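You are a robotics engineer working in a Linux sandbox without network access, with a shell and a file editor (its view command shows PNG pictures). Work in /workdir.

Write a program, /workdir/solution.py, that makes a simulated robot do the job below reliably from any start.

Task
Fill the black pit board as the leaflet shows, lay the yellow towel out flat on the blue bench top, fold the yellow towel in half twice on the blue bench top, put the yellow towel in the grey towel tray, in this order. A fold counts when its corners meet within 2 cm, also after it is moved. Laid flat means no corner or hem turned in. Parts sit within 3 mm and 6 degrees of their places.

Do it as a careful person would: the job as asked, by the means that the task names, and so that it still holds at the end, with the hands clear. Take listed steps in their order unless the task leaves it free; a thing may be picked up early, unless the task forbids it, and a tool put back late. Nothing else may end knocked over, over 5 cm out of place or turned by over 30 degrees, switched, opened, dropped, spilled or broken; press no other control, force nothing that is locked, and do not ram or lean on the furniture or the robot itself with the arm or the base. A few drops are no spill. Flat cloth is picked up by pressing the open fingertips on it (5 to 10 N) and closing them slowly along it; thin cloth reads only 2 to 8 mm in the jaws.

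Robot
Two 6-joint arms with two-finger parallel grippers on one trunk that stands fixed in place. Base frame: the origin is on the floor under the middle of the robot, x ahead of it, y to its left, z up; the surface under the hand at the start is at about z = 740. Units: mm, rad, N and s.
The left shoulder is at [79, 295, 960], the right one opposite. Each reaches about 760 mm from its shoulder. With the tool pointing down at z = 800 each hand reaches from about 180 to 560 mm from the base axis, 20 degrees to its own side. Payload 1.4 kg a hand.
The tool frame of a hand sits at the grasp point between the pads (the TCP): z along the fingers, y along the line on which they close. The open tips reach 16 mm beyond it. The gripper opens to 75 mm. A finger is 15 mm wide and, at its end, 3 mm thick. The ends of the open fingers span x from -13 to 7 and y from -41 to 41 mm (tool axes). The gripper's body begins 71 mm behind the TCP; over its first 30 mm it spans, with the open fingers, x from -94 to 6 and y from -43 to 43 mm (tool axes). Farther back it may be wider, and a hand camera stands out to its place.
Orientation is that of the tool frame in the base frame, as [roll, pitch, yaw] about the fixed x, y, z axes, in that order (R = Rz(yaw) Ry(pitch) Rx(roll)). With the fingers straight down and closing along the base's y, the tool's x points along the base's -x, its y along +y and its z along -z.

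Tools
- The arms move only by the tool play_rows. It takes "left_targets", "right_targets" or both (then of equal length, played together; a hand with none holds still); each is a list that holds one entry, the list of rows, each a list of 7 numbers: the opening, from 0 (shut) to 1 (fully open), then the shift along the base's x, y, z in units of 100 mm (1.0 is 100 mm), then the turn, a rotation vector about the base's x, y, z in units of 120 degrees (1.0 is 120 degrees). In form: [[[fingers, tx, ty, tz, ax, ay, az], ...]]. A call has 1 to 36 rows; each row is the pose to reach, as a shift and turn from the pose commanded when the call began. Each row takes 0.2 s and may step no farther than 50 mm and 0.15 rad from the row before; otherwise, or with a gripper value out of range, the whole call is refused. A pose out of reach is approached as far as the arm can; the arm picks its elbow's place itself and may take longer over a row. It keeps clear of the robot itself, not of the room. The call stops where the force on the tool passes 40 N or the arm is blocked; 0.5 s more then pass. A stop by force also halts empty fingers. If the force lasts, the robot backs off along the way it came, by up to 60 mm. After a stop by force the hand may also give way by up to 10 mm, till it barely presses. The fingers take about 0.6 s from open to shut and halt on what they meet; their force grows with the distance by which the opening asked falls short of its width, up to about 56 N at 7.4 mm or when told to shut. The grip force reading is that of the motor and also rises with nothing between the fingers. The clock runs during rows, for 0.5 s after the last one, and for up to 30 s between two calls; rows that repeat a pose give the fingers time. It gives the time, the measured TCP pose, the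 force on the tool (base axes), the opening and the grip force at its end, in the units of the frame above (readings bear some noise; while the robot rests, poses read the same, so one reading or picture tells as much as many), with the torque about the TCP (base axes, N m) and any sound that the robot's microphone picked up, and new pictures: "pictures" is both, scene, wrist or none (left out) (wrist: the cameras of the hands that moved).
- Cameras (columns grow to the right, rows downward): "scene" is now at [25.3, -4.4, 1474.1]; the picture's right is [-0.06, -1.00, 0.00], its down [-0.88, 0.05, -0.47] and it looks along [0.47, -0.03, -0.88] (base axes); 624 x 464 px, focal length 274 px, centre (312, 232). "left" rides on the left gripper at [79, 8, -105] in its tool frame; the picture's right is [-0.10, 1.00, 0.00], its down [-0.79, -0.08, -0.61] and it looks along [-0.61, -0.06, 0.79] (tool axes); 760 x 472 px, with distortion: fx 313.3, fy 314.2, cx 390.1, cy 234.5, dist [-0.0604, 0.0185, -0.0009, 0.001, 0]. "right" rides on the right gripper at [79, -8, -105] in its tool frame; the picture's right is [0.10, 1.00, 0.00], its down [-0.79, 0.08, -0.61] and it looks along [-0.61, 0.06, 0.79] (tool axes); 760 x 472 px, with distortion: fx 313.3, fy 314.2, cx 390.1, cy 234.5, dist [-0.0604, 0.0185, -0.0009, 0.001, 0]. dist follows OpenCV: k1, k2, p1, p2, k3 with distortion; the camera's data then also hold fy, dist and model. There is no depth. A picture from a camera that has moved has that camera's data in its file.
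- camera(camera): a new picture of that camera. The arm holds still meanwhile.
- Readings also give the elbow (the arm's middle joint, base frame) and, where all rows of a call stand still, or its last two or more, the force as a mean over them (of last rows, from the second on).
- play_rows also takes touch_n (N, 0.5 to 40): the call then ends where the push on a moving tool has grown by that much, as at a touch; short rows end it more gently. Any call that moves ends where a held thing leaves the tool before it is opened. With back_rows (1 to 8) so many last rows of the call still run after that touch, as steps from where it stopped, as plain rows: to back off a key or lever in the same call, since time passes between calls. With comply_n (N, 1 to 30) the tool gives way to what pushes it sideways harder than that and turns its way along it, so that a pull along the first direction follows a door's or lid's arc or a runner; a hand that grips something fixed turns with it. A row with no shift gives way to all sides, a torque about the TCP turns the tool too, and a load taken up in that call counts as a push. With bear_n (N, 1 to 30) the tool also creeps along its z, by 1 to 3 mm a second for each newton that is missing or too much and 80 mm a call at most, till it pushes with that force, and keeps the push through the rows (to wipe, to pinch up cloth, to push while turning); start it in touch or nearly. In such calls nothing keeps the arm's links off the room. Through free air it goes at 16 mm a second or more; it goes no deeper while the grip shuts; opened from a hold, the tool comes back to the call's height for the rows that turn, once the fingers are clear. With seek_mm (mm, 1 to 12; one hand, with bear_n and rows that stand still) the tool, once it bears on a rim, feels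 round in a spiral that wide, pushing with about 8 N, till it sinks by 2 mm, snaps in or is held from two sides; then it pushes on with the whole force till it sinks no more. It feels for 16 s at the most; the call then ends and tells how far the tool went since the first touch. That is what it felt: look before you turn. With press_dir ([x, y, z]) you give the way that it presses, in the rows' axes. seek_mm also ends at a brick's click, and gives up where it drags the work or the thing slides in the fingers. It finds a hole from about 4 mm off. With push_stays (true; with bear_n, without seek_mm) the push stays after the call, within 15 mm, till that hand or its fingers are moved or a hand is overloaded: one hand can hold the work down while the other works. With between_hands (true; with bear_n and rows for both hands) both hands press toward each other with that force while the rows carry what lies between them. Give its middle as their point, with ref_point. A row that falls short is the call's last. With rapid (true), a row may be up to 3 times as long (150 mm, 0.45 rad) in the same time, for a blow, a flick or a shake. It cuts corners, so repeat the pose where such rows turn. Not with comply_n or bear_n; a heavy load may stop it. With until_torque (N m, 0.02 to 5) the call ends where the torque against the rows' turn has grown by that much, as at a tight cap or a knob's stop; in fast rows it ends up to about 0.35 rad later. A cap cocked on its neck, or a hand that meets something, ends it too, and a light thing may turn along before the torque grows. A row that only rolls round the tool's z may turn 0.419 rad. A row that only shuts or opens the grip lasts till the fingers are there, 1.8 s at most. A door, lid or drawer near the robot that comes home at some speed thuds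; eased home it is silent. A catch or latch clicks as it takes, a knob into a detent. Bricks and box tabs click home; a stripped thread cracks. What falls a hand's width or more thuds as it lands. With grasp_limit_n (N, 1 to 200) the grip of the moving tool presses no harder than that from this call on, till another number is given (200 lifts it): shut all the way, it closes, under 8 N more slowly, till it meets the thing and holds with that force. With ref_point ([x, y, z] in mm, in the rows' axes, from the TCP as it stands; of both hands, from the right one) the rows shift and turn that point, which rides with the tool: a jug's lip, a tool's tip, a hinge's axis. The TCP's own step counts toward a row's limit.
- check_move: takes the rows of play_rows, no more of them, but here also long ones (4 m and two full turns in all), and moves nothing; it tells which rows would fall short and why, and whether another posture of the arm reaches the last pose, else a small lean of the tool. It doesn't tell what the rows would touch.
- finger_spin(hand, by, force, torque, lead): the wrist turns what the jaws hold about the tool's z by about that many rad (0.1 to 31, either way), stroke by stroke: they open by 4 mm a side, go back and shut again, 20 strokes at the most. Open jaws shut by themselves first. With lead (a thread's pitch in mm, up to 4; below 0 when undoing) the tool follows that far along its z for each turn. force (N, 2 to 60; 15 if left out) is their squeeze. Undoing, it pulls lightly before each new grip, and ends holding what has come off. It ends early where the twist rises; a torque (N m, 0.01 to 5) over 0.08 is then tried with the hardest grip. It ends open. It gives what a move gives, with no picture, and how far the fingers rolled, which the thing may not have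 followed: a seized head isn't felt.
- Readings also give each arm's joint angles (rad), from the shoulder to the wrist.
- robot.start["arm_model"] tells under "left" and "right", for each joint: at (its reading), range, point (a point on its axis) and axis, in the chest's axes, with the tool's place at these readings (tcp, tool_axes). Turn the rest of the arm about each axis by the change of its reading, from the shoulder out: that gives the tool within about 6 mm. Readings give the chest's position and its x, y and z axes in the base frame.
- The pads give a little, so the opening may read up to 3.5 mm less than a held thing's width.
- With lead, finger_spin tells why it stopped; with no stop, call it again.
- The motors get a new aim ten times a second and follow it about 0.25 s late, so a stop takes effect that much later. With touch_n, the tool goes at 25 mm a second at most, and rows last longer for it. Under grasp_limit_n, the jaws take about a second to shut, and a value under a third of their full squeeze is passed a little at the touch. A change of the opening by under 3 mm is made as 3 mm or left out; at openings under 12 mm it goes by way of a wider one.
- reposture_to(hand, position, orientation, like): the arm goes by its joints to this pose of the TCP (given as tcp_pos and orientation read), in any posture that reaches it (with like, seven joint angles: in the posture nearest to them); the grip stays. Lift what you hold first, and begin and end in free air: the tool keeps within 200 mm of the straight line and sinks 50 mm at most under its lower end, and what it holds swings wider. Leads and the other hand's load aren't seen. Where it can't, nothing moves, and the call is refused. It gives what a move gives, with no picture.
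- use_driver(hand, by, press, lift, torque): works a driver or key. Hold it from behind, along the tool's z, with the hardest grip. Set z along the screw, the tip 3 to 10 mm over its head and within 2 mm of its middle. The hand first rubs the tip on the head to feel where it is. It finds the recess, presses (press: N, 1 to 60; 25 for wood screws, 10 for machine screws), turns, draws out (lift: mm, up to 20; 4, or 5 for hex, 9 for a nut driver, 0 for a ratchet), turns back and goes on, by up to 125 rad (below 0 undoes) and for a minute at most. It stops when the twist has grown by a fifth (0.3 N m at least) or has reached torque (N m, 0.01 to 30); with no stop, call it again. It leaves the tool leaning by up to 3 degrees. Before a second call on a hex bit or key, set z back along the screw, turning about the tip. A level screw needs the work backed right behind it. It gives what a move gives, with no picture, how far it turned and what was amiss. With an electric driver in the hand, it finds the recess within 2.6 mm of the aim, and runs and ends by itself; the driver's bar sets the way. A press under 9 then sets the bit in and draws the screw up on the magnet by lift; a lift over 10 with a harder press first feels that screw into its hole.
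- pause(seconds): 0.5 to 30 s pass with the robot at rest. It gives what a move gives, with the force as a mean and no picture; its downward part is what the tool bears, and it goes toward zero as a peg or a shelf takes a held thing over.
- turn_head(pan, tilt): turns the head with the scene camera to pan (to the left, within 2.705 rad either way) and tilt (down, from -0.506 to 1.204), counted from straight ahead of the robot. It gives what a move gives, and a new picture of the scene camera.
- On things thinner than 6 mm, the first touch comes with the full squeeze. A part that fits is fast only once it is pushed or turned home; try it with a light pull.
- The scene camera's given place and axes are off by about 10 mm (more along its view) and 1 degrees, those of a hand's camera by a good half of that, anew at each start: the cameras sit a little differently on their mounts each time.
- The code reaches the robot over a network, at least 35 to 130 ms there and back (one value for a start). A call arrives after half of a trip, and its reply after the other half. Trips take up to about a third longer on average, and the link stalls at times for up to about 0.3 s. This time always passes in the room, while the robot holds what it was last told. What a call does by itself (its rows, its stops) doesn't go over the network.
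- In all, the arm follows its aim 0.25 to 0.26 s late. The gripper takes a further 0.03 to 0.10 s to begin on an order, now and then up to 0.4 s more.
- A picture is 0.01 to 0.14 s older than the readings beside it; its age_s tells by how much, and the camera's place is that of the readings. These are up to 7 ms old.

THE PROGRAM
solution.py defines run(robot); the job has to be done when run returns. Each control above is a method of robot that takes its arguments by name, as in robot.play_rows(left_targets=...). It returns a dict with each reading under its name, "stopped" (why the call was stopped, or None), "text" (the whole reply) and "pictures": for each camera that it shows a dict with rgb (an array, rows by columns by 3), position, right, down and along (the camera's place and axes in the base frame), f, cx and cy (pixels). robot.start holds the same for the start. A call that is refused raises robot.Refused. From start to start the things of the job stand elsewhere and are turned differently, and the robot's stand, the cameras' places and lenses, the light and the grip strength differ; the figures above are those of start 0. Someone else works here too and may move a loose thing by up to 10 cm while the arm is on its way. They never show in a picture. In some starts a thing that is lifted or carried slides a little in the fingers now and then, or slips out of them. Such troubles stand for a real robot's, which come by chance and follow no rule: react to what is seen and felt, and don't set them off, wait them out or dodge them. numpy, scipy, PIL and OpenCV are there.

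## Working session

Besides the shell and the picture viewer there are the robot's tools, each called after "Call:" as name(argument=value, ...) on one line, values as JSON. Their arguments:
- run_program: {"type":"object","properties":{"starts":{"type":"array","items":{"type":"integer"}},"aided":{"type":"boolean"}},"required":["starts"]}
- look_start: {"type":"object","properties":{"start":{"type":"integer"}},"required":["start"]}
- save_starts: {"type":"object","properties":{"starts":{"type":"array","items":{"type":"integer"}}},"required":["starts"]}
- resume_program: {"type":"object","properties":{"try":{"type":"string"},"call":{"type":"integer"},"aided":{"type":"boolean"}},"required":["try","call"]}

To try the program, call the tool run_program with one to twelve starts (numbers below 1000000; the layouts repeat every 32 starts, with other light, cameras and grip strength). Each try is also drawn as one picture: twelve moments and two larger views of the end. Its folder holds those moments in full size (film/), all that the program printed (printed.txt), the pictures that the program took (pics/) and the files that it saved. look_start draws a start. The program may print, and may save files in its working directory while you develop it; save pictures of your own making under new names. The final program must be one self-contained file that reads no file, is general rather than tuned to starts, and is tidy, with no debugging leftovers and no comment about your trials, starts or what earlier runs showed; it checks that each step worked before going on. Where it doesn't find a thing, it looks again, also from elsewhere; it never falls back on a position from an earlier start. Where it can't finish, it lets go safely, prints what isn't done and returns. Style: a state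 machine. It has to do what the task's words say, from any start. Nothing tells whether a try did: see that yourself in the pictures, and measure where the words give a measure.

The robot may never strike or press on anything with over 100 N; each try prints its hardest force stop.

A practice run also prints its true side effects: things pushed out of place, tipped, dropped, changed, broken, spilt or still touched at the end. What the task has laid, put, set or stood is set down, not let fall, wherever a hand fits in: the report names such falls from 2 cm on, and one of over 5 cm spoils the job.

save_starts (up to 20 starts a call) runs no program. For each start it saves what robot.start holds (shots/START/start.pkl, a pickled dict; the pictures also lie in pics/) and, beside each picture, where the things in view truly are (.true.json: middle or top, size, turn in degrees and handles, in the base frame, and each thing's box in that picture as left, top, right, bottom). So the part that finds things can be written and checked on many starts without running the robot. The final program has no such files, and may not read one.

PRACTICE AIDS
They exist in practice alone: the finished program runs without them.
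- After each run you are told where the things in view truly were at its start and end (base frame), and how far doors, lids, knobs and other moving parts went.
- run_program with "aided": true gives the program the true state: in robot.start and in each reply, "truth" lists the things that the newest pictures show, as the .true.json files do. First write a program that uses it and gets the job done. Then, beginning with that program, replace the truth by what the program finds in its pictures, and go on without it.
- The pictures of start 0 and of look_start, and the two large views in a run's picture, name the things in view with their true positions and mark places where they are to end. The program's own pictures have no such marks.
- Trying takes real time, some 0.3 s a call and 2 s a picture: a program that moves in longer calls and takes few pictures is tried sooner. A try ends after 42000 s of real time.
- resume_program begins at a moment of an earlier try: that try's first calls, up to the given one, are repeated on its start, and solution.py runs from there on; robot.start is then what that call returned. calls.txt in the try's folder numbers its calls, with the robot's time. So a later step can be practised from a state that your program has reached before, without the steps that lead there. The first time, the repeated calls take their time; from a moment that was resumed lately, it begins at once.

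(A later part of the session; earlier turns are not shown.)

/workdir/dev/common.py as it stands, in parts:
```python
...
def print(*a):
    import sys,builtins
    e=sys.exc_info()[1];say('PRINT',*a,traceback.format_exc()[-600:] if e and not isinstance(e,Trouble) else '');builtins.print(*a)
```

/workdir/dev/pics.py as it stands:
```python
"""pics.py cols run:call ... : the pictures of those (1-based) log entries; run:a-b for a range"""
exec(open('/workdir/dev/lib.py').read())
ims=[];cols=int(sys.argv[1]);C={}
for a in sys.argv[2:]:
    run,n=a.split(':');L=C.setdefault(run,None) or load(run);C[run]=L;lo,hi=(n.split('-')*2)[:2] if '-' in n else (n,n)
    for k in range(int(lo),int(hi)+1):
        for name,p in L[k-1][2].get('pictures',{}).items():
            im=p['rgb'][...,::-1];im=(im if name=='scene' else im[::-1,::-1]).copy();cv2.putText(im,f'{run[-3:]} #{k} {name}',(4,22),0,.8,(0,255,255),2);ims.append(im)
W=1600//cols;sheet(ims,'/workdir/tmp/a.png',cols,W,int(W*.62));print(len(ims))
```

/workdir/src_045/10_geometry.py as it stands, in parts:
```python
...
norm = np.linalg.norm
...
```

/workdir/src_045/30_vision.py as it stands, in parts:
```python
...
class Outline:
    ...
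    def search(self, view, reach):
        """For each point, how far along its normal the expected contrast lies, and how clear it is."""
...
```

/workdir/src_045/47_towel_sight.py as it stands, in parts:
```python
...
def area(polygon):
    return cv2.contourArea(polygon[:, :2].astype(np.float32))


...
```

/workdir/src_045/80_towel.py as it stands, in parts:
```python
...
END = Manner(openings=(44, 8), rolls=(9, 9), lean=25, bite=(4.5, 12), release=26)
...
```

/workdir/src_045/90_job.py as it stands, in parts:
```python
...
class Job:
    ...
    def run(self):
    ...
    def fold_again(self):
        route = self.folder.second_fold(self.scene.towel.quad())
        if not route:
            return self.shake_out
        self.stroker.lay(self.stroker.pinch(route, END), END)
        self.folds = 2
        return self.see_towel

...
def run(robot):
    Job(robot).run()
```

View /workdir/tmp/a.png

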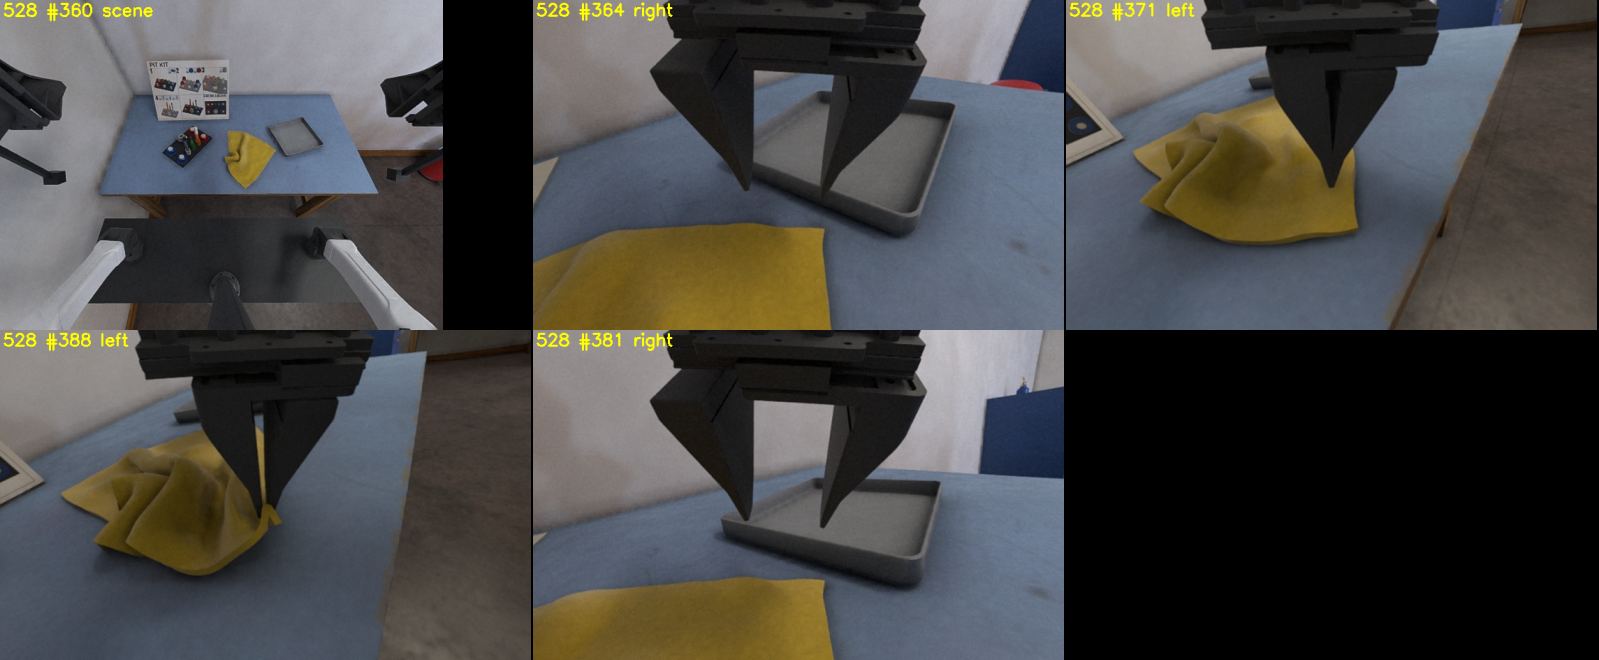

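```bash
cd /workdir; cat > tmp/pst.py <<'E'
import glob,re,ast,collections,math
rows=[]
for f in sorted(glob.glob('/workdir/runs/04[0-5]_start*/log.txt')+glob.glob('/workdir/runs/03[89]_start*/log.txt')):
    L=open(f).read().split('\n');run=f.split('/')[-2]
    for i,l in enumerate(L):
        m=re.search(r'#(\d+) shut (\w+) (\[.*\]) was',l)
        if not m: continue
        try: hs=ast.literal_eval(m[3])
        except Exception: continue
        ws=None
        for l2 in L[i+1:i+4]:
            m2=re.search(r'lifted (\[\(.*?\)\])',l2)
            if m2: ws=[w[0] for w in ast.literal_eval(m2[1])];break
        for k,h in enumerate(hs):
            rows.append((run,int(m[1]),m[2],h[0],h[1],h[2],h[5],h[6],h[7],ws[k] if ws else None,len(hs)))
c=collections.Counter((r[2],r[3],r[10]) for r in rows);b=collections.Counter((r[2],r[3],r[10]) for r in rows if min(r[8],r[9] if r[9] is not None else 9)<1)
for k in sorted(c): print(k,c[k],b[k])
for r in rows:
    if min(r[8],r[9] if r[9] is not None else 9)<1: print(r)
import pickle;pickle.dump(rows,open('/workdir/tmp/pst.pkl','wb'))
E
python tmp/pst.py;  grep -E "shut|>|draw_near|PRINT|shake" runs/045_start535/log.txt | cut -c1-200 | sed 's/ was.*//; s/|.*//' 
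```

```text
('CORNER', 'l', 1) 28 0
('CORNER', 'l', 2) 223 14
('CORNER', 'r', 1) 37 4
('CORNER', 'r', 2) 223 9
('END', 'l', 1) 29 0
('END', 'r', 1) 41 0
('HEM', 'l', 2) 63 0
('HEM', 'r', 2) 63 1
('STACK', 'r', 1) 51 0
('TIP', 'l', 1) 1 0
('TIP', 'r', 1) 12 0
('038_start353', 341, 'CORNER', 'r', [508, -28], '68/25/-4', [4, 3, 3], [8, 9, -1], 0.0, None, 1)
('038_start359', 315, 'CORNER', 'l', [438, -24], '-68/25/4', [3, -4, 9], [5, -9, 3], 0.0, None, 2)
('038_start359', 330, 'CORNER', 'r', [443, -26], '71/25/-4', [3, 4, 2], [6, 10, 0], 0.0, None, 1)
('039_start397', 575, 'CORNER', 'l', [471, -215], '-67/42/9', [3, -5, 7], [10, -17, 3], 0.0, None, 2)
('039_start401', 118, 'CORNER', 'r', [379, -91], '51/15/-9', [1, 1, 4], [4, 6, -2], 0.0, None, 1)
('040_start419', 322, 'CORNER', 'l', [430, 25], '-83/25/9', [4, -3, 10], [-4, -1, 2], 0.0, 0.0, 2)
('040_start420', 396, 'CORNER', 'l', [287, 56], '-90/25/9', [0, -2, 1], [-3, -1, -5], 0.0, 0.0, 2)
('040_start425', 368, 'CORNER', 'l', [339, 96], '-81/25/9', [4, -4, 4], [-3, -3, -3], 0.0, 0.0, 2)
('040_start430', 379, 'CORNER', 'l', [562, 73], '-103/25/9', [2, -1, 2], [-2, -1, -6], 0.0, 0.0, 2)
('041_start475', 560, 'HEM', 'r', [326, 87], '90/25/-9', [-2, 0, 7], [-2, 2, 2], 0.0, 0.0, 2)
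('041_start479', 568, 'CORNER', 'l', [517, -22], '-78/35/9', [5, -4, 8], [-1, -4, -1], 0.0, 0.0, 2)
('042_start480', 593, 'CORNER', 'l', [312, 138], '-107/15/9', [1, 0, 2], [-5, 2, -4], 0.0, 0.0, 2)
('042_start482', 293, 'CORNER', 'r', [631, -244], '15/35/9', [2, 0, -1], [4, -3, -9], 0.0, 0.0, 1)
('042_start488', 399, 'CORNER', 'r', [457, -203], '-64/25/9', [4, 2, 4], [-1, 0, -3], 0.0, 0.0, 2)
('042_start494', 362, 'CORNER', 'l', [394, 6], '-81/25/9', [3, -3, 3], [-3, -4, -3], 0.0, 0.0, 2)
('045_start516', 389, 'CORNER', 'r', [444, -206], '-11/25/9', [4, 2, 4], [0, -2, -3], 0.0, 0.0, 2)
('045_start516', 411, 'CORNER', 'r', [451, -197], '-26/15/9', [1, 0, 4], [-4, -6, -3], 0.0, 0.0, 2)
('045_start516', 444, 'CORNER', 'r', [532, -185], '-2/15/9', [0, 0, 0], [-4, -15, -7], 0.0, 0.0, 2)
('045_start516', 461, 'CORNER', 'r', [519, -186], '18/25/9', [2, 1, 0], [2, -2, -4], 0.0, 0.0, 2)
('045_start528', 320, 'CORNER', 'r', [548, -246], '-41/25/9', [5, 1, 1], [2, -2, -7], 0.0, 0.0, 2)
('045_start528', 337, 'CORNER', 'r', [552, -246], '-42/25/9', [2, 1, 0], [0, -1, -8], 1.6, 0.0, 2)
('045_start528', 369, 'CORNER', 'l', [365, -97], '-46/15/9', [0, -1, 6], [-5, -6, -1], 0.0, 0.0, 2)
('045_start528', 369, 'CORNER', 'r', [555, -247], '-40/15/9', [2, 1, 1], [-4, -2, -8], 0.0, 0.0, 2)
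('045_start528', 386, 'CORNER', 'r', [557, -250], '-40/35/9', [4, 2, 1], [2, -1, -8], 0.0, 0.0, 2)
('045_start535', 315, 'CORNER', 'l', [330, 65], '-99/25/9', [2, -3, 5], [-3, 0, -2], 2.0, 0.0, 2)
('045_start535', 332, 'CORNER', 'l', [339, 61], '-98/15/9', [2, -1, 4], [-6, 2, -2], 0.0, 0.0, 2)
('045_start535', 364, 'CORNER', 'l', [322, 25], '-79/35/9', [4, -6, 6], [-2, -4, -1], 0.0, 0.0, 2)
('045_start535', 457, 'CORNER', 'l', [332, 114], '-87/35/9', [5, -5, 5], [-4, -3, -2], 0.0, 0.0, 2)
1297 354.5 #291 >lay_out area 0.392 sides [167 261 178 156] flaw 29 q01 [[451,14],[368,-131]] 
1466 395.5 #298 shut CORNER [('r', [411, -90], '52/25/-9', '34/15/0', 'miss', [2, 0, -1], [-1, -1, -6], 3.5)]
1536 404.6 #304 draw_near 
1546 408.4 #306 >lay_out area 0.596 sides [309 291 174 231] flaw 37 q01 [[275,92],[405,-189]] 
1653 430.0 #315 shut CORNER [('l', [330, 65], '-99/25/9', '-90/25/19', 'miss', [2, -3, 5], [-3, 0, -2], 2.0), ('r', [423, -145], '117/25/-9', '90/25/-19', 'miss', [-2, 0, -2], [-5, -2, -6], 3.9)]
1703 435.8 #320 PRINT Setback: a pinch has not taken the layers it should. 
1721 441.5 #323 >lay_out area 0.597 sides [300 289 186 216] flaw 32 q01 [[278,82],[404,-191]] 
1861 462.6 #332 shut CORNER [('l', [339, 61], '-98/15/9', '-90/15/19', 'miss', [2, -1, 4], [-6, 2, -2], 0.0), ('r', [423, -147], '120/15/-9', '90/15/-19', 'miss', [1, 1, -1], [-3, -2, -7], 7.8)]
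1913 467.6 #337 PRINT Setback: a pinch has not taken the layers it should. 
1926 473.3 #340 >lay_out area 0.604 sides [301 288 189 215] flaw 32 q01 [[277,79],[404,-193]] 
2009 486.6 #347 shut CORNER [('l', [324, 55], '-137/25/9', '-137/15/0', 'miss', [1, 0, 2], [-2, 4, -3], 3.9)]
2097 494.2 #353 draw_near 
2112 499.2 #355 >lay_out area 0.588 sides [273 282 195 211] flaw 31 q01 [[277,47],[411,-190]] 
2264 520.9 #364 shut CORNER [('l', [322, 25], '-79/35/9', '-90/25/19', 'miss', [4, -6, 6], [-2, -4, -1], 0.0), ('r', [424, -150], '118/15/-9', '90/15/-19', 'miss', [0, 0, -2], [-5, -2, -7], 3.9)]
2315 526.1 #369 PRINT Setback: a pinch has not taken the layers it should. 
2335 531.9 #372 >shake_out area 0.606 sides [289 283 191 217] flaw 28 q01 [[273,59],[409,-196]] 
2440 547.9 #379 shut TIP [('l', [598, -35], '-32/42/-9', '-107/42/0', 'miss', [1, -3, 1], [2, 2, -4], 3.5)]
2675 573.0 #388 >lay_out area 0.500 sides [309 216  99 242] flaw 30 q01 [[298,18],[545,-168]] 
2785 589.8 #397 shut CORNER [('l', [353, 19], '-58/15/9', '-90/15/19', 'miss', [0, -1, 2], [-1, -5, 0], 6.2), ('r', [535, -118], '-16/35/9', '-55/25/3', 'miss', [2, 3, 1], [-3, 0, -7], 2.3)]
3041 610.4 #408 >lay_out area 0.827 sides [288 303 212 286] flaw 20 q01 [[296,174],[298,-115]] 
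3125 627.5 #417 shut CORNER [('l', [328, 151], '-105/25/9', '-78/25/19', 'miss', [1, -1, 4], [-6, 1, -1], 4.3), ('r', [327, -82], '114/15/-9', '113/15/-18', 'miss', [1, 0, 0], [-5, -3, -5], 3.5)]
3313 649.8 #428 >lay_out area 0.742 sides [235 267 317 228] flaw 20 q01 [[356,117],[295,-110]] 
3455 671.7 #437 shut CORNER [('l', [339, -85], '-32/15/9', '-113/15/18', 'miss', [0, 0, 3], [-1, -4, -2], 4.3), ('r', [532, -110], '72/35/9', '-47/25/-8', 'miss', [2, 1, -1], [6, 1, -6], 7.4)]
3702 703.2 #448 >lay_out area 0.844 sides [262 301 237 293] flaw 7 q01 [[295,137],[304,-125]] 
3823 724.5 #457 shut CORNER [('l', [332, 114], '-87/35/9', '-78/25/19', 'miss', [5, -5, 5], [-4, -3, -2], 0.0), ('r', [339, -108], '-65/15/9', '-67/15/18', 'miss', [1, 1, 2], [-3, 0, -2], 6.6)]
3868 729.8 #462 PRINT Setback: a pinch has not taken the layers it should. 
3882 734.8 #465 >lay_out area 0.841 sides [267 293 237 293] flaw 7 q01 [[295,128],[307,-139]] 
3994 751.4 #474 shut CORNER [('l', [329, 105], '-85/15/9', '-78/15/19', 'miss', [2, -1, 2], [-3, -1, -3], 3.9), ('r', [337, -113], '89/35/-9', '90/25/-19', 'miss', [-1, 1, -1], [3, 8, -4], 5.9)]
4257 778.2 #485 >lay_out area 0.667 sides [210 229 273 264] flaw 15 q01 [[310,132],[343,-76]] 
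4408 799.2 #494 shut CORNER [('l', [562, 105], '-1/25/-9', '66/15/-19', 'miss', [0, -1, 0], [7, 4, -3], 5.1), ('r', [350, 102], '21/35/-9', '113/35/-18', 'miss', [2, 1, 1], [5, 11, -4], 3.9)]
4643 821.4 #505 >lay_out area 0.758 sides [249 274 239 272] flaw 9 q01 [[295,117],[301,-132]] 
4726 837.3 #514 shut CORNER [('l', [330, 91], '-94/15/9', '-78/15/19', 'miss', [1, 0, 4], [3, -4, 4], 7.8), ('r', [334, -110], '87/35/-9', '90/25/-19', 'miss', [1, 0, -1], [-3, 0, -5], 3.5)]
5007 859.3 #525 >lay_out area 0.771 sides [203 304 259 291] flaw 13 q01 [[321,83],[317,-120]] 
5047 872.4 #532 shut CORNER [('r', [352, -93], '141/-15/-9', '141/-15/0', 'miss', [0, -1, 0], [-2, -4, -5], 3.5)]
5155 884.8 #538 draw_near 
5166 890.0 #540 >lay_out area 0.583 sides [ 98 276 271 286] flaw 22 q01 [[335,137],[308,43]] 
5266 907.0 #549 shut CORNER [('l', [313, 77], '-33/-15/9', '-113/0/18', 'miss', [-1, 1, 4], [-4, 2, 7], 6.6), ('r', [510, -61], '60/35/9', '-24/15/-15', 'miss', [0, 0, -2], [2, 0, -7], 2.7)]
5583 934.3 #560 >lay_out area 0.808 sides [263 298 317 212] flaw 20 q01 [[292,115],[295,-148]] 
5669 951.8 #569 shut CORNER [('l', [326, -115], '-63/25/9', '-121/0/7', 'miss', [1, -4, 6], [-4, -4, 0], 2.7), ('r', [550, -42], '62/35/9', '-45/35/14', 'miss', [0, 0, -3], [2, -3, -7], 3.5)]
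6014 977.5 #580 >lay_out area 0.868 sides [296 244 294 272] flaw 6 q01 [[294,138],[324,-157]] 
6137 993.3 #589 shut CORNER [('l', [331, 116], '-87/15/9', '-90/15/19', 'miss', [-1, 0, 2], [-6, 1, -3], 3.9), ('r', [357, -133], '92/35/-9', '90/35/-19', 'miss', [0, 0, -1], [-5, -1, -6], 3.9)]
6447 1016.9 #600 >fold area 0.991 sides [294 296 294 295] flaw 5 q01 [[306,160],[300,-135]] 
6604 1044.7 #609 shut HEM [('l', [336, 137], '-91/15/9', '-91/15/27', 'miss', [-1, 1, 2], [-7, 2, -3], 4.3), ('r', [331, -115], '89/35/-9', '89/35/-27', 'miss', [-1, -1, -1], [-4, -1, -6], 3.5)]
6809 1065.6 #624 >fold_again area 0.515 sides [306 154 302 144] flaw 11 q01 [[296,215],[282,-90]] 
6920 1077.9 #631 shut END [('l', [366, -62], '-2/25/9', '-2/25/-55', 'miss', [0, 0, 3], [1, -6, 0], 5.5)]
7193 1097.7 #640 >stow area 0.255 sides [156 155 149 141] flaw 10 q01 [[289,216],[293,60]] 
7320 1111.3 #647 shut STACK [('r', [372, 106], '6/25/15', '-30/25/0', 'miss', [0, 3, 0], [0, 2, -3], 9.0)]
7767 1136.0 #657 >centre_stack area 0.292 sides [165 163 148 166] flaw 13 q01 [[567,-198],[496,-347]] 
7818 1148.0 #664 PRINT The board is filled, and the folded towel lies in the tray. 
```

```bash
cd /workdir; cat > tmp/pst2.py <<'E'
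import glob,re,ast,numpy as np
for f in sorted(glob.glob('/workdir/runs/04[0-5]_start*/log.txt')):
    L=open(f).read().split('\n');run=f.split('/')[-2]
    if '516' in run: continue
    for i,l in enumerate(L):
        m=re.search(r'#(\d+) shut (\w+) (\[.*\]) was (\[\[.*\]\])',l)
        if not m: continue
        hs=ast.literal_eval(m[3]);c0=np.array(ast.literal_eval(m[4]))
        for l2 in L[i+1:i+4]:
            m2=re.search(r'lifted (\[\(.*?\)\]) (\[\[.*\]\])',l2)
            if m2:
                ws=[w[0] for w in ast.literal_eval(m2[1])];c1=np.array(ast.literal_eval(m2[2]))
                for k,h in enumerate(hs):
                    if ws[k]<1:
                        j=np.linalg.norm(c0[:,:2]-h[1],axis=1).argmin()
                        print(run,m[1],h[0],h[2],'w',h[7],'corner rel',c0[j]-[*h[1],0],'moved',c1[j]-c0[j])
                break
E
python tmp/pst2.py; python dev/pics.py 3 045_start535:310-318 045_start535:333-334 045_start535:365-366 045_start535:458-459
```

```text
040_start419 322 l -83/25/9 w 0.0 corner rel [-35  16   4] moved [ 2  1 -1]
040_start420 396 l -90/25/9 w 0.0 corner rel [-41  14   1] moved [-12  -4   0]
040_start425 368 l -81/25/9 w 0.0 corner rel [-35  14   3] moved [8 4 0]
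040_start430 379 l -103/25/9 w 0.0 corner rel [-31  27   2] moved [20 -6  6]
041_start475 560 r 90/25/-9 w 0.0 corner rel [-30 -21   5] moved [-3  4 -1]
045_start528 320 r -41/25/9 w 0.0 corner rel [-15 -34   2] moved [ 2 -2  1]
045_start528 337 r -42/25/9 w 1.6 corner rel [-16 -35   3] moved [-3  0  0]
045_start528 369 l -46/15/9 w 0.0 corner rel [-42  -8   3] moved [12 21  0]
045_start528 369 r -40/15/9 w 0.0 corner rel [-16 -36   3] moved [ 2 -2  0]
045_start528 386 r -40/35/9 w 0.0 corner rel [-13 -34   3] moved [-5 -1  0]
045_start535 315 l -99/25/9 w 2.0 corner rel [-29  24   2] moved [ 5 -2  1]
045_start535 332 l -98/15/9 w 0.0 corner rel [-33  26   2] moved [-3 -3  1]
045_start535 364 l -79/35/9 w 0.0 corner rel [-34   9   3] moved [-2 18  0]
045_start535 457 l -87/35/9 w 0.0 corner rel [-35  15   3] moved [-5 -5  0]
6
```

View /workdir/tmp/a.png

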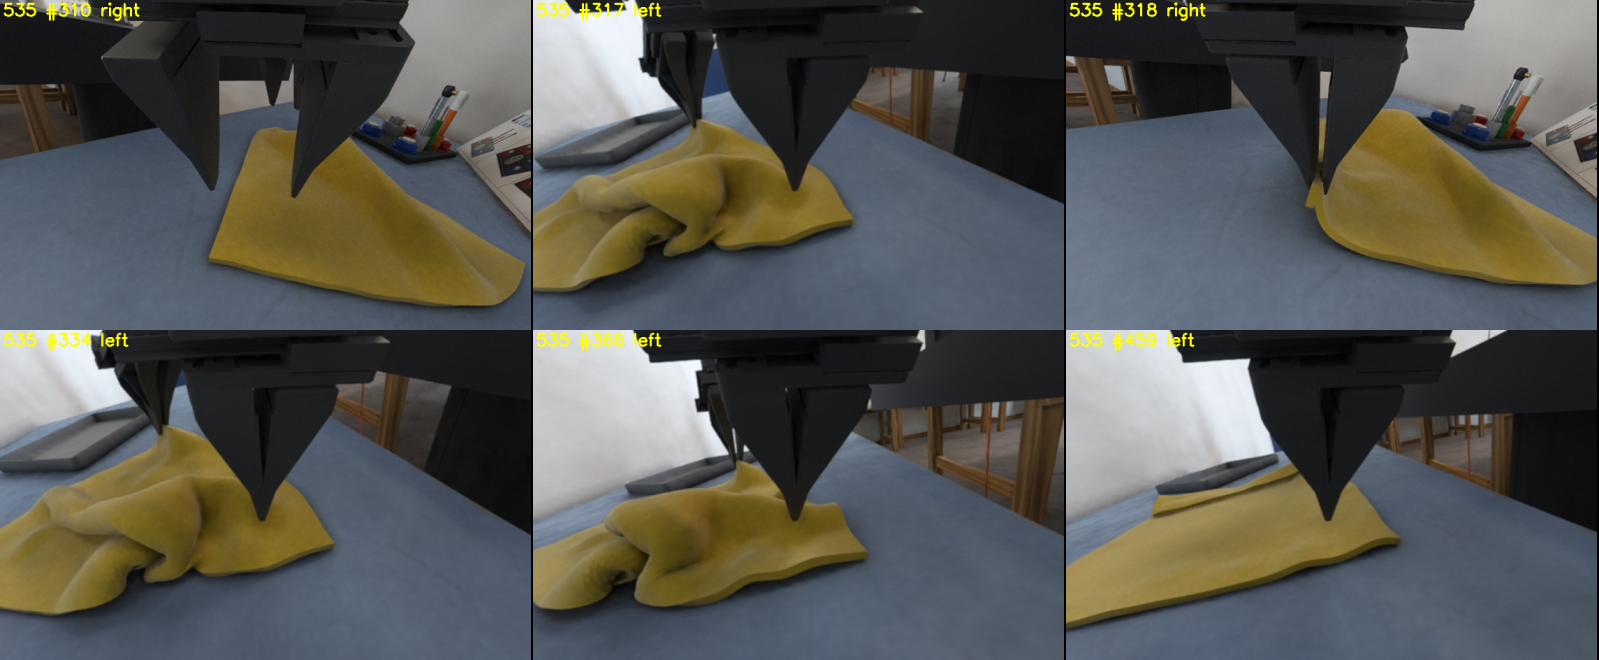

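```bash
cd /workdir; cat > tmp/pst3.py <<'E'
import glob,re,ast,numpy as np,math
R=[]
for f in sorted(glob.glob('/workdir/runs/04[0-5]_start*/log.txt')):
    L=open(f).read().split('\n');run=f.split('/')[-2];D={}
    for i,l in enumerate(L):
        m=re.search(r"displacement \('(\w)', array\(\[(.*?)\]\), (.*)\)",l)
        if m: D[m[1]]=(np.array([float(x) for x in m[2].split(',')]),float(m[3]))
        m=re.search(r'#(\d+) shut (\w+) (\[.*\]) was',l)
        if not m: continue
        hs=ast.literal_eval(m[3])
        for l2 in L[i+1:i+4]:
            m2=re.search(r'lifted (\[\(.*?\)\])',l2)
            if m2:
                ws=[w[0] for w in ast.literal_eval(m2[1])]
                for k,h in enumerate(hs):
                    hd,lean,roll=map(int,h[2].split('/'))
                    inward=np.array([-math.sin(math.radians(hd)),math.cos(math.radians(hd))])*np.sign(roll)
                    if h[0] in D: R.append((run,m[1],m[2],h[0],float(D[h[0]][0]@inward),float(np.array(h[5][:2])@inward),ws[k],D[h[0]][1],lean,float(np.array(h[6][:2])@inward)))
                break
C=[r for r in R if r[2] in('CORNER','HEM')]
mg=np.array([8+r[4]-r[5] for r in C]);bad=np.array([r[6]<1 for r in C]);d=np.array([r[4] for r in C]);ms=np.array([r[5] for r in C])
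for lo,hi in ((-30,-2),(-2,0),(0,2),(2,4),(4,6),(6,8),(8,10),(10,13),(13,30)):
    k=(mg>=lo)&(mg<hi);print(lo,hi,k.sum(),bad[k].sum())
print('disp',d.mean(),d.std(),'miss',ms.mean(),ms.std())
for r in C:
    if r[6]<1: print(r[:4],'disp %.1f miss %.1f'%r[4:6],r[6:9])
for m in ('CORNER','HEM','END','STACK'):
  for h in 'lr':
    x=np.array([(r[4],r[5],r[7]) for r in R if r[2]==m and r[3]==h and '516' not in r[0]])
    if len(x): print(m,h,len(x),x.mean(0).round(2),x.std(0).round(2))
E
python tmp/pst3.py
```

```text
-30 -2 14 3
-2 0 15 5
0 2 30 5
2 4 55 4
4 6 110 1
6 8 90 3
8 10 76 1
10 13 37 1
13 30 9 0
disp -1.7185734761173304 3.6917017690388585 miss 0.49621034313370666 1.2384913886348154
('040_start419', '322', 'CORNER', 'l') disp -3.1 miss 3.6 (0.0, 0.02, 25)
('040_start420', '396', 'CORNER', 'l') disp -0.0 miss -0.0 (0.0, 0.05, 25)
('040_start425', '368', 'CORNER', 'l') disp -5.3 miss 3.3 (0.0, 0.01, 25)
('040_start430', '379', 'CORNER', 'l') disp -5.6 miss 2.2 (0.0, 0.03, 25)
('041_start475', '560', 'HEM', 'r') disp 2.5 miss -2.0 (0.0, 0.01, 25)
('041_start479', '568', 'CORNER', 'l') disp -0.5 miss 4.1 (0.0, 0.03, 35)
('042_start480', '593', 'CORNER', 'l') disp -0.2 miss 1.0 (0.0, 0.05, 15)
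('042_start482', '293', 'CORNER', 'r') disp -2.9 miss -0.5 (0.0, 0.0, 35)
('042_start488', '399', 'CORNER', 'r') disp -3.3 miss 4.5 (0.0, 0.01, 25)
('042_start494', '362', 'CORNER', 'l') disp -2.9 miss 2.5 (0.0, 0.01, 25)
('045_start516', '389', 'CORNER', 'r') disp -10.8 miss 2.7 (0.0, 0.01, 25)
('045_start516', '411', 'CORNER', 'r') disp -11.2 miss 0.4 (0.0, 0.01, 15)
('045_start516', '444', 'CORNER', 'r') disp -0.1 miss 0.0 (0.0, 0.03, 15)
('045_start516', '461', 'CORNER', 'r') disp 0.0 miss 0.3 (0.0, 0.06, 25)
('045_start528', '320', 'CORNER', 'r') disp -5.2 miss 4.0 (0.0, 0.01, 25)
('045_start528', '337', 'CORNER', 'r') disp -5.2 miss 2.1 (0.0, 0.01, 25)
('045_start528', '369', 'CORNER', 'l') disp -5.3 miss -0.7 (0.0, 0.01, 15)
('045_start528', '369', 'CORNER', 'r') disp -3.2 miss 2.1 (0.0, 0.01, 15)
('045_start528', '386', 'CORNER', 'r') disp -5.1 miss 4.1 (0.0, 0.01, 35)
('045_start535', '315', 'CORNER', 'l') disp -7.0 miss 2.4 (0.0, 0.01, 25)
('045_start535', '332', 'CORNER', 'l') disp -4.6 miss 2.1 (0.0, 0.01, 15)
('045_start535', '364', 'CORNER', 'l') disp -8.3 miss 2.8 (0.0, 0.03, 35)
('045_start535', '457', 'CORNER', 'l') disp -5.3 miss 4.7 (0.0, 0.02, 35)
CORNER l 162 [-2.64  0.53  0.02] [3.23 1.38 0.02]
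CORNER r 169 [-0.57  0.66  0.02] [3.45 1.27 0.02]
HEM l 47 [-1.91 -0.    0.01] [1.71 0.57 0.  ]
HEM r 47 [-0.19  0.15  0.01] [2.02 0.92 0.01]
END l 25 [-2.64 -0.28  0.  ] [1.91 1.04 0.  ]
END r 17 [1.35 0.01 0.01] [1.69 0.76 0.01]
STACK r 40 [3.27 1.06 0.  ] [1.8  0.94 0.01]
```

```bash
cd /workdir; cat > tmp/pst4.py <<'E'
import glob,re,ast,numpy as np,math
np.set_printoptions(precision=1,suppress=True,linewidth=200)
for f in sorted(glob.glob('/workdir/runs/04[0-5]_start*/log.txt')):
    L=open(f).read().split('\n');run=f.split('/')[-2];D={}
    for i,l in enumerate(L):
        m=re.search(r"displacement \('(\w)', array\(\[(.*?)\]\), (.*)\)",l)
        if m: D[m[1]]=(np.array([float(x) for x in m[2].split(',')]),float(m[3]))
        m=re.search(r'>fold_again.*sides \[(.*?)\] flaw (\d+) q01 (\[\[.*?\]\]).*pairs (.*)',l)
        if m: S=m
        m=re.search(r'#(\d+) shut END (\[.*\]) was',l)
        if not m: continue
        h=ast.literal_eval(m[2])[0];out=[];lg=''
        for l2 in L[i+1:]:
            m3=re.search(r"letgo \[\('\w', (\[.*?\]), ([\d.]+)",l2)
            if m3 and not lg: lg=m3[1]
            m2=re.search(r'>(\w+) area.* at \[.*?\] rel (\[\[.*\]\]) GAP (\d+) flat (\d+)',l2)
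            if 'shut END' in l2: break
            if m2: out.append((m2[1][:6],np.array(ast.literal_eval(m2[2]))[:,:2].tolist(),int(m2[4])))
        if out: print(run[:3],run[-3:],h[0],h[3],'d',D[h[0]][0],'ms',h[5][:2],h[6][:2],'w',h[7],'S',S[1].split(),'|',str(out[0][1:]).replace(' ',''),str(out[-1][1:]).replace(' ',''))
E
python tmp/pst4.py | sed "s/'//g"
```

```text
040 419 l 2/25/-55 d [-0. -0.] ms [0, 0] [1, -5] w 6.5 S [302, 147, 304, 149] | ([[9,7],[13,6],[7,1]],14) ([[3,11],[5,3],[4,-4]],15)
040 420 l 4/25/-55 d [-2.5 -0. ] ms [0, 0] [3, -7] w 7.6 S [306, 151, 302, 148] | ([[7,6],[4,16],[6,1]],16) ([[8,4],[6,6],[2,-7]],14)
040 424 r 14/35/-45 d [5. 5.] ms [2, -1] [4, -2] w 8.5 S [300, 149, 301, 151] | ([[10,8],[7,6],[11,1]],13) ([[9,12],[6,1],[11,-4]],16)
040 425 l -3/25/-55 d [-5.  -2.5] ms [1, 0] [2, -7] w 8.5 S [304, 149, 305, 153] | ([[10,7],[12,13],[7,1]],18) ([[9,5],[5,5],[0,-7]],15)
040 427 r 2/35/-35 d [2.5 2.5] ms [0, 0] [3, -2] w 5.0 S [300, 147, 301, 154] | ([[12,5],[9,9],[6,-6]],15) ([[9,8],[4,8],[5,-7]],16)
040 430 r 2/15/-45 d [5.  2.5] ms [0, 1] [2, -4] w 8.7 S [301, 149, 302, 148] | ([[8,6],[8,11],[4,-2]],14) ([[7,4],[2,11],[-2,-4]],16)
040 435 l 2/35/-45 d [ 2.5 -2.5] ms [0, 0] [1, -7] w 8.2 S [301, 149, 303, 151] | ([[8,6],[-4,0],[-2,-1]],13) ([[5,6],[-6,-7],[-2,-11]],18)
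040 438 r 0/42/-35 d [-0. -0.] ms [0, 0] [4, 2] w 6.7 S [301, 149, 302, 153] | ([[15,6],[5,9],[8,-1]],16) ([[12,5],[2,5],[4,-4]],13)
040 442 r -1/25/-55 d [ 5. -0.] ms [0, -1] [3, -5] w 8.5 S [299, 148, 304, 154] | ([[17,8],[12,-3],[17,-6]],19) ([[15,13],[7,-4],[12,-9]],22)
040 445 r 6/35/-55 d [-0. -0.] ms [1, 0] [5, -3] w 5.1 S [304, 149, 304, 154] | ([[11,9],[12,8],[10,0]],14) ([[13,6],[12,2],[10,-7]],14)
041 453 l 0/25/-55 d [-0.  -2.5] ms [2, -2] [2, -8] w 5.8 S [305, 147, 301, 147] | ([[3,6],[-6,4],[-1,-1]],9) ([[3,7],[-6,0],[-4,-4]],13)
041 460 l -1/25/-55 d [-0.  -2.5] ms [0, 0] [3, -10] w 5.6 S [303, 150, 301, 150] | ([[8,5],[8,8],[3,-2]],11) ([[3,2],[0,0],[-2,-15]],18)
041 463 l -7/42/-45 d [-5. -5.] ms [1, -1] [0, -7] w 8.4 S [298, 148, 299, 148] | ([[8,3],[1,5],[-1,-9]],15) ([[-23,-6],[-3,4],[-7,51]],59)
041 463 l -9/42/-55 d [-5. -5.] ms [1, -1] [1, -6] w 8.4 S [299, 150, 297, 143] | ([[2,3],[-2,5],[-2,-9]],14) ([[1,3],[-2,-2],[1,-15]],18)
041 464 r 14/35/-55 d [-0.   2.5] ms [1, 1] [2, -1] w 6.4 S [300, 151, 304, 149] | ([[7,8],[8,10],[9,0]],13) ([[5,1],[2,-2],[5,-10]],11)
041 466 l 1/35/-55 d [ 2.5 -0. ] ms [0, -2] [0, -5] w 7.2 S [301, 148, 303, 147] | ([[0,1],[2,7],[1,-9]],16) ([[0,2],[-6,-2],[-12,-14]],20)
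041 468 l -5/25/-55 d [ 5.  -2.5] ms [0, 1] [2, -10] w 5.2 S [302, 152, 305, 148] | ([[7,3],[1,13],[6,8]],13) ([[5,4],[-5,11],[-2,2]],12)
041 469 l -4/42/-55 d [ 5.  -2.5] ms [1, -1] [1, -8] w 8.5 S [304, 148, 306, 150] | ([[3,2],[0,2],[1,-1]],4) ([[4,5],[1,-3],[4,-6]],11)
041 471 l -2/25/-55 d [-0.  -2.5] ms [1, 0] [2, -8] w 6.0 S [304, 153, 303, 148] | ([[6,4],[7,13],[6,-2]],15) ([[8,0],[11,4],[1,-10]],17)
041 472 l -4/25/-55 d [ 5. -5.] ms [1, 1] [2, -6] w 7.5 S [302, 148, 303, 149] | ([[6,3],[2,7],[-1,-7]],14) ([[7,2],[2,5],[-4,-8]],15)
041 476 r 11/15/-45 d [7.5 2.5] ms [0, 1] [2, -2] w 7.9 S [297, 151, 307, 148] | ([[16,7],[12,11],[9,-6]],17) ([[9,6],[7,8],[4,-5]],13)
045 515 l -5/25/-55 d [-2.5 -2.5] ms [1, -1] [4, -11] w 5.6 S [307, 151, 300, 144] | ([[-2,5],[2,27],[0,19]],27) ([[-9,25],[-1,7],[-6,20]],27)
045 518 l -3/25/-55 d [ 5. -5.] ms [0, 0] [1, -6] w 8.4 S [298, 149, 302, 147] | ([[7,5],[-5,0],[-1,1]],13) ([[2,6],[-7,-8],[-5,-8]],17)
045 521 l 0/25/-55 d [-0.  -2.5] ms [0, -1] [1, -8] w 8.8 S [305, 150, 303, 147] | ([[5,3],[2,14],[-3,5]],14) ([[5,5],[-2,14],[-9,1]],15)
045 524 l -1/25/-55 d [-0.  -2.5] ms [1, 0] [1, -9] w 8.4 S [305, 149, 301, 148] | ([[3,6],[7,15],[-3,-1]],19) ([[4,2],[4,5],[-1,-13]],19)
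045 527 l -13/35/-55 d [-5. -5.] ms [0, 1] [0, -7] w 8.9 S [304, 154, 303, 148] | ([[0,5],[0,11],[4,3]],11) ([[-3,9],[-7,13],[2,4]],15)
045 532 l -3/25/-55 d [-0.  -2.5] ms [1, -1] [0, -7] w 6.2 S [306, 154, 303, 148] | ([[0,9],[14,16],[13,11]],21) ([[-2,11],[-4,13],[4,11]],14)
045 535 l -2/25/-55 d [-2.5 -2.5] ms [0, 0] [1, -6] w 5.5 S [306, 154, 302, 144] | ([[1,9],[6,19],[6,10]],20) ([[8,9],[12,17],[11,4]],21)
045 537 r 3/25/-35 d [2.5 5. ] ms [1, 1] [2, -1] w 4.7 S [301, 149, 292, 148] | ([[1,10],[22,20],[37,1]],37) ([[-2,7],[13,17],[30,2]],32)
045 541 r -2/35/-55 d [ 2.5 -2.5] ms [1, 0] [4, -3] w 8.8 S [303, 151, 304, 149] | ([[9,8],[3,9],[11,0]],12) ([[7,6],[-4,3],[4,-4]],11)
```

```bash
cd /workdir; grep -n "start, goal = at_height" src_04[125]/80_towel.py; grep -n "^CORNER_OFFSETS" src_04[125]/80_towel.py; for f in runs/04[015]_start*/log.txt; do grep -E ">(stow|shake_out) .* at \[" $f | head -2 | sed -E "s/.*#([0-9]+) >([a-z_]+) (.*) q01.* rel /$(echo $f | cut -c6-17) \1 \2 \3 /"; done
```

```text
src_041/80_towel.py:118:        start, goal = at_height(taking[1].point, BENCH), other - 40 * along + 3.5 * unit(strip[0] - strip[3])
src_042/80_towel.py:118:        start, goal = at_height(taking[1].point, BENCH), other - 40 * along + 3.5 * unit(strip[0] - strip[3])
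src_045/80_towel.py:128:        start, goal = at_height(taking[1].point, BENCH), other - 34.5 * along + 5 * unit(strip[0] - strip[3])
src_041/80_towel.py:22:CORNER_OFFSETS = np.array([[-3.0, 5.5, 0], [-14.0, 5.5, 0]])
src_042/80_towel.py:22:CORNER_OFFSETS = np.array([[-3.0, 5.5, 0], [-14.0, 5.5, 0]])
src_045/80_towel.py:22:CORNER_OFFSETS = np.array([[-10.5, 8.5, 0], [-15.0, 8.5, 0]])
040_start419 430 stow area 0.265 sides [148 157 151 154] flaw 9 [[9,7,4],[13,6,21],[7,1,26]] GAP 27 flat 14
040_start419 440 stow area 0.265 sides [148 157 151 155] flaw 9 [[9,7,4],[13,6,21],[7,1,26]] GAP 27 flat 14
040_start420 464 stow area 0.268 sides [162 155 150 148] flaw 11 [[7,6,4],[4,16,18],[6,1,22]] GAP 24 flat 16
040_start424 404 stow area 0.264 sides [150 155 145 160] flaw 9 [[10,8,5],[7,6,15],[11,1,20]] GAP 23 flat 13
040_start425 436 stow area 0.284 sides [165 160 152 157] flaw 15 [[10,7,5],[12,13,15],[7,1,21]] GAP 23 flat 18
040_start427 446 stow area 0.270 sides [157 158 146 156] flaw 11 [[12,5,4],[9,9,11],[6,-6,23]] GAP 25 flat 15
040_start430 462 stow area 0.266 sides [161 155 146 151] flaw 12 [[8,6,4],[8,11,11],[4,-2,21]] GAP 21 flat 14
040_start430 472 stow area 0.266 sides [161 156 145 151] flaw 12 [[8,6,4],[8,11,11],[4,-2,21]] GAP 21 flat 14
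040_start435 400 stow area 0.257 sides [149 156 149 148] flaw 7 [[8,6,6],[-4,0,16],[-2,-1,22]] GAP 22 flat 13
040_start435 410 stow area 0.257 sides [149 156 149 147] flaw 7 [[8,6,6],[-4,0,16],[-2,-1,22]] GAP 22 flat 13
040_start438 434 stow area 0.272 sides [160 153 149 157] flaw 11 [[15,6,5],[5,9,16],[8,-1,21]] GAP 22 flat 16
040_start438 444 stow area 0.271 sides [160 153 149 156] flaw 11 [[15,6,5],[5,9,16],[8,-1,21]] GAP 22 flat 16
040_start442 475 stow area 0.269 sides [156 158 144 157] flaw 9 [[17,8,6],[12,-3,15],[17,-6,20]] GAP 27 flat 19
040_start442 485 stow area 0.269 sides [156 158 145 157] flaw 9 [[17,8,6],[12,-3,15],[17,-6,20]] GAP 27 flat 19
040_start445 352 stow area 0.274 sides [155 161 147 160] flaw 10 [[11,9,6],[12,8,12],[10,0,20]] GAP 22 flat 14
040_start445 362 stow area 0.274 sides [155 160 147 160] flaw 10 [[11,9,6],[12,8,12],[10,0,20]] GAP 22 flat 14
041_start453 615 stow area 0.259 sides [156 155 149 144] flaw 8 [[3,6,7],[-6,4,9],[-1,-1,20]] GAP 20 flat 9
041_start460 764 stow area 0.280 sides [162 159 153 155] flaw 11 [[8,5,8],[8,8,18],[3,-2,24]] GAP 24 flat 11
041_start460 774 stow area 0.280 sides [162 158 153 155] flaw 11 [[8,5,8],[8,8,18],[3,-2,24]] GAP 24 flat 11
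041_start463 551 stow area 0.260 sides [158 152 148 147] flaw 9 [[8,3,5],[1,5,17],[-1,-9,23]] GAP 25 flat 15
041_start463 567 shake_out area 0.279 sides [157 170 160 143] flaw 15 [[-23,-6,3],[-3,4,34],[-7,51,35]] GAP 67 flat 59
041_start464 356 stow area 0.270 sides [157 155 147 159] flaw 11 [[7,8,6],[8,10,15],[9,0,22]] GAP 24 flat 13
041_start466 511 stow area 0.263 sides [158 158 147 147] flaw 8 [[0,1,6],[2,7,10],[1,-9,22]] GAP 24 flat 16
041_start468 400 stow area 0.270 sides [160 158 152 148] flaw 8 [[7,3,4],[1,13,15],[6,8,20]] GAP 22 flat 13
041_start469 364 stow area 0.267 sides [149 157 155 152] flaw 7 [[3,2,6],[0,2,13],[1,-1,19]] GAP 19 flat 4
041_start469 374 stow area 0.266 sides [149 156 155 152] flaw 7 [[3,2,6],[0,2,13],[1,-1,19]] GAP 19 flat 4
041_start471 458 stow area 0.272 sides [162 156 150 151] flaw 12 [[6,4,4],[7,13,17],[6,-2,22]] GAP 23 flat 15
041_start471 475 shake_out area 0.315 sides [166 169 147 186] flaw 14 [[8,0,4],[11,4,16],[1,-10,20]] GAP 22 flat 17
041_start472 564 stow area 0.271 sides [160 156 152 149] flaw 9 [[6,3,5],[2,7,13],[-1,-7,24]] GAP 25 flat 14
041_start476 485 stow area 0.266 sides [157 152 149 154] flaw 10 [[16,7,1],[12,11,24],[9,-6,31]] GAP 33 flat 17
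045_start515 437 stow area 0.266 sides [159 155 161 138] flaw 7 [[-2,5,5],[2,27,6],[0,19,19]] GAP 28 flat 27
045_start515 447 stow area 0.266 sides [159 154 161 138] flaw 7 [[-2,5,5],[2,27,6],[0,19,19]] GAP 28 flat 27
045_start518 405 stow area 0.261 sides [150 155 155 146] flaw 6 [[7,5,6],[-5,0,18],[-1,1,22]] GAP 22 flat 13
045_start521 367 stow area 0.271 sides [157 159 152 150] flaw 8 [[5,3,4],[2,14,10],[-3,5,18]] GAP 19 flat 14
045_start524 387 stow area 0.266 sides [162 156 149 145] flaw 11 [[3,6,3],[7,15,18],[-3,-1,21]] GAP 24 flat 19
045_start524 397 stow area 0.266 sides [163 156 148 145] flaw 11 [[3,6,3],[7,15,18],[-3,-1,21]] GAP 24 flat 19
045_start527 372 stow area 0.260 sides [159 152 147 147] flaw 7 [[0,5,5],[0,11,16],[4,3,21]] GAP 22 flat 11
045_start532 404 stow area 0.267 sides [157 151 157 149] flaw 9 [[0,9,6],[14,16,17],[13,11,33]] GAP 37 flat 21
045_start535 640 stow area 0.255 sides [156 155 149 141] flaw 10 [[1,9,5],[6,19,9],[6,10,27]] GAP 29 flat 20
045_start537 399 stow area 0.265 sides [160 140 148 165] flaw 13 [[1,10,4],[22,20,13],[37,1,20]] GAP 42 flat 37
045_start541 412 stow area 0.263 sides [161 151 145 153] flaw 11 [[9,8,6],[3,9,11],[11,0,19]] GAP 22 flat 12
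045_start541 422 stow area 0.263 sides [161 151 145 153] flaw 11 [[9,8,6],[3,9,11],[11,0,19]] GAP 22 flat 12
```

```bash
cd /workdir; for s in 515 535 532 537 521 518 527; do echo == $s; awk '/>fold_again/{p=1} p' runs/045_start$s/log.txt | awk '{print} />stow/{exit}' | grep -E "fold_again|shut|letgo|>stow" | cut -d' ' -f4- | cut -c1-230| sed 's/ was.*//'; done; python dev/pics.py 4 045_start515:420-437 045_start537:390-399
```

```text
== 515
>fold_again area 0.508 sides [307 151 300 144] flaw 8 q01 [[313,239],[283,-66]] | open 0.52 pairs [319,230,3]+[-1,4,6] [292,-68,4]+[-4,9,9]
shut END [('l', [367, -42], '-5/25/9', '-5/25/-55', 'miss', [1, -1, 0], [4, -11, -3], 5.6)]
letgo [('l', [385, 198, 23], 5.3)] at [317, 217, 3] rel [[-2, 4, 5], [5, 25, 22], [8, -18, 52]] GAP 56 flat 43
>stow area 0.266 sides [159 155 161 138] flaw 7 q01 [[312,243],[300,84]] | open 0.27 at [314,216,3] rel [[-2,5,5],[2,27,6],[0,19,19]] GAP 28 flat 27
== 535
>fold_again area 0.515 sides [306 154 302 144] flaw 11 q01 [[296,215],[282,-90]] | open 0.52 pairs [295,202,3]+[2,10,7] [294,-92,3]+[-14,13,4]
shut END [('l', [366, -62], '-2/25/9', '-2/25/-55', 'miss', [0, 0, 3], [1, -6, 0], 5.5)]
letgo [('l', [370, 180, 24], 5.1)] at [294, 196, 3] rel [[2, 9, 5], [8, 19, 9], [28, -49, 47]] GAP 80 flat 71
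>stow area 0.255 sides [156 155 149 141] flaw 10 q01 [[289,216],[293,60]] | open 0.27 at [288,198,3] rel [[1,9,5],[6,19,9],[6,10,27]] GAP 29 flat 20
== 532
>fold_again area 0.523 sides [306 154 303 148] flaw 12 q01 [[353,240],[336,-65]] | open 0.51 pairs [350,228,3]+[0,8,7] [335,-54,3]+[16,-17,0] [351,-71,3]+[-16,17,0]
shut END [('l', [420, -37], '-3/25/9', '-3/25/-55', 'miss', [1, -1, 1], [0, -7, -3], 6.2)]
letgo [('l', [428, 204, 23], 5.0)] at [350, 220, 3] rel [[0, 9, 6], [15, 15, 17], [33, -41, 57]] GAP 79 flat 60
>stow area 0.267 sides [157 151 157 149] flaw 9 q01 [[349,238],[347,81]] | open 0.27 at [345,220,3] rel [[0,9,6],[14,16,17],[13,11,33]] GAP 37 flat 21
== 537
>fold_again area 0.513 sides [304 149 301 149] flaw 9 q01 [[312,98],[311,-206]] | open 0.51 pairs [307,87,3]+[4,11,3] [320,-208,7]+[-18,13,4]
shut END [('r', [391, -175], '0/35/9', '0/35/-35', 'miss', [1, 1, 0], [12, 0, -1], 4.4)]
letgo [('r', [404, -175, 33], 4.4)] pairs [307, 76, 3]+[3, 11, 3] [335, -209, 17]+[23, 1, 9]
>fold_again area 0.502 sides [301 149 292 148] flaw 8 q01 [[307,88],[321,-213]] | open 0.51 pairs [307,77,3]+[3,11,3] [317,-208,6]+[22,-8,0] [339,-216,6]+[-22,8,0]
shut END [('r', [400, -178], '3/25/9', '3/25/-35', 'miss', [1, 1, -1], [2, -1, -3], 4.7)]
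letgo [('r', [387, 7, 25], 4.4)] at [301, 26, 3] rel [[1, 10, 4], [23, 7, 31], [59, -27, 54]] GAP 85 flat 69
>stow area 0.265 sides [160 140 148 165] flaw 13 q01 [[300,42],[317,-117]] | open 0.27 at [299,24,3] rel [[1,10,4],[22,20,13],[37,1,20]] GAP 42 flat 37
== 521
>fold_again area 0.514 sides [305 150 303 147] flaw 9 q01 [[306,277],[302,-28]] | open 0.52 pairs [305,270,3]+[8,2,6] [304,-28,3]+[-1,10,7]
shut END [('l', [383, 3], '0/25/9', '0/25/-55', 'miss', [0, -1, 2], [1, -8, -1], 8.8)]
letgo [('l', [383, 245, 23], 5.0)] at [306, 261, 3] rel [[6, 3, 5], [6, 15, 15], [7, -18, 49]] GAP 53 flat 33
>stow area 0.271 sides [157 159 152 150] flaw 8 q01 [[301,278],[304,121]] | open 0.27 at [301,260,3] rel [[5,3,4],[2,14,10],[-3,5,18]] GAP 19 flat 14
== 518
>fold_again area 0.505 sides [298 149 302 147] flaw 7 q01 [[312,222],[297,-76]] | open 0.51 pairs [312,217,4]+[9,5,12] [300,-80,3]+[10,21,6]
shut END [('l', [379, -49], '-3/25/9', '-3/25/-55', 'miss', [0, 0, -1], [1, -6, -5], 8.4)]
letgo [('l', [385, 187, 22], 7.8)] at [311, 212, 4] rel [[8, 5, 8], [-2, -3, 22], [5, -39, 47]] GAP 61 flat 44
>stow area 0.261 sides [150 155 155 146] flaw 6 q01 [[312,220],[304,70]] | open 0.27 at [311,212,4] rel [[7,5,6],[-5,0,18],[-1,1,22]] GAP 22 flat 13
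== 527
>fold_again area 0.521 sides [304 154 303 148] flaw 9 q01 [[344,135],[273,-161]] | open 0.51 pairs [342,127,3]+[3,4,6] [285,-164,3]+[-9,13,1]
shut END [('l', [361, -149], '-13/35/9', '-13/35/-55', 'miss', [0, 1, 7], [0, -7, 3], 8.9)]
letgo [('l', [409, 89, 20], 5.4)] at [342, 123, 3] rel [[0, 5, 5], [3, 11, 17], [11, -31, 47]] GAP 57 flat 43
>stow area 0.260 sides [159 152 147 147] flaw 7 q01 [[335,141],[312,-17]] | open 0.27 at [334,127,3] rel [[0,5,5],[0,11,16],[4,3,21]] GAP 22 flat 11
8
```

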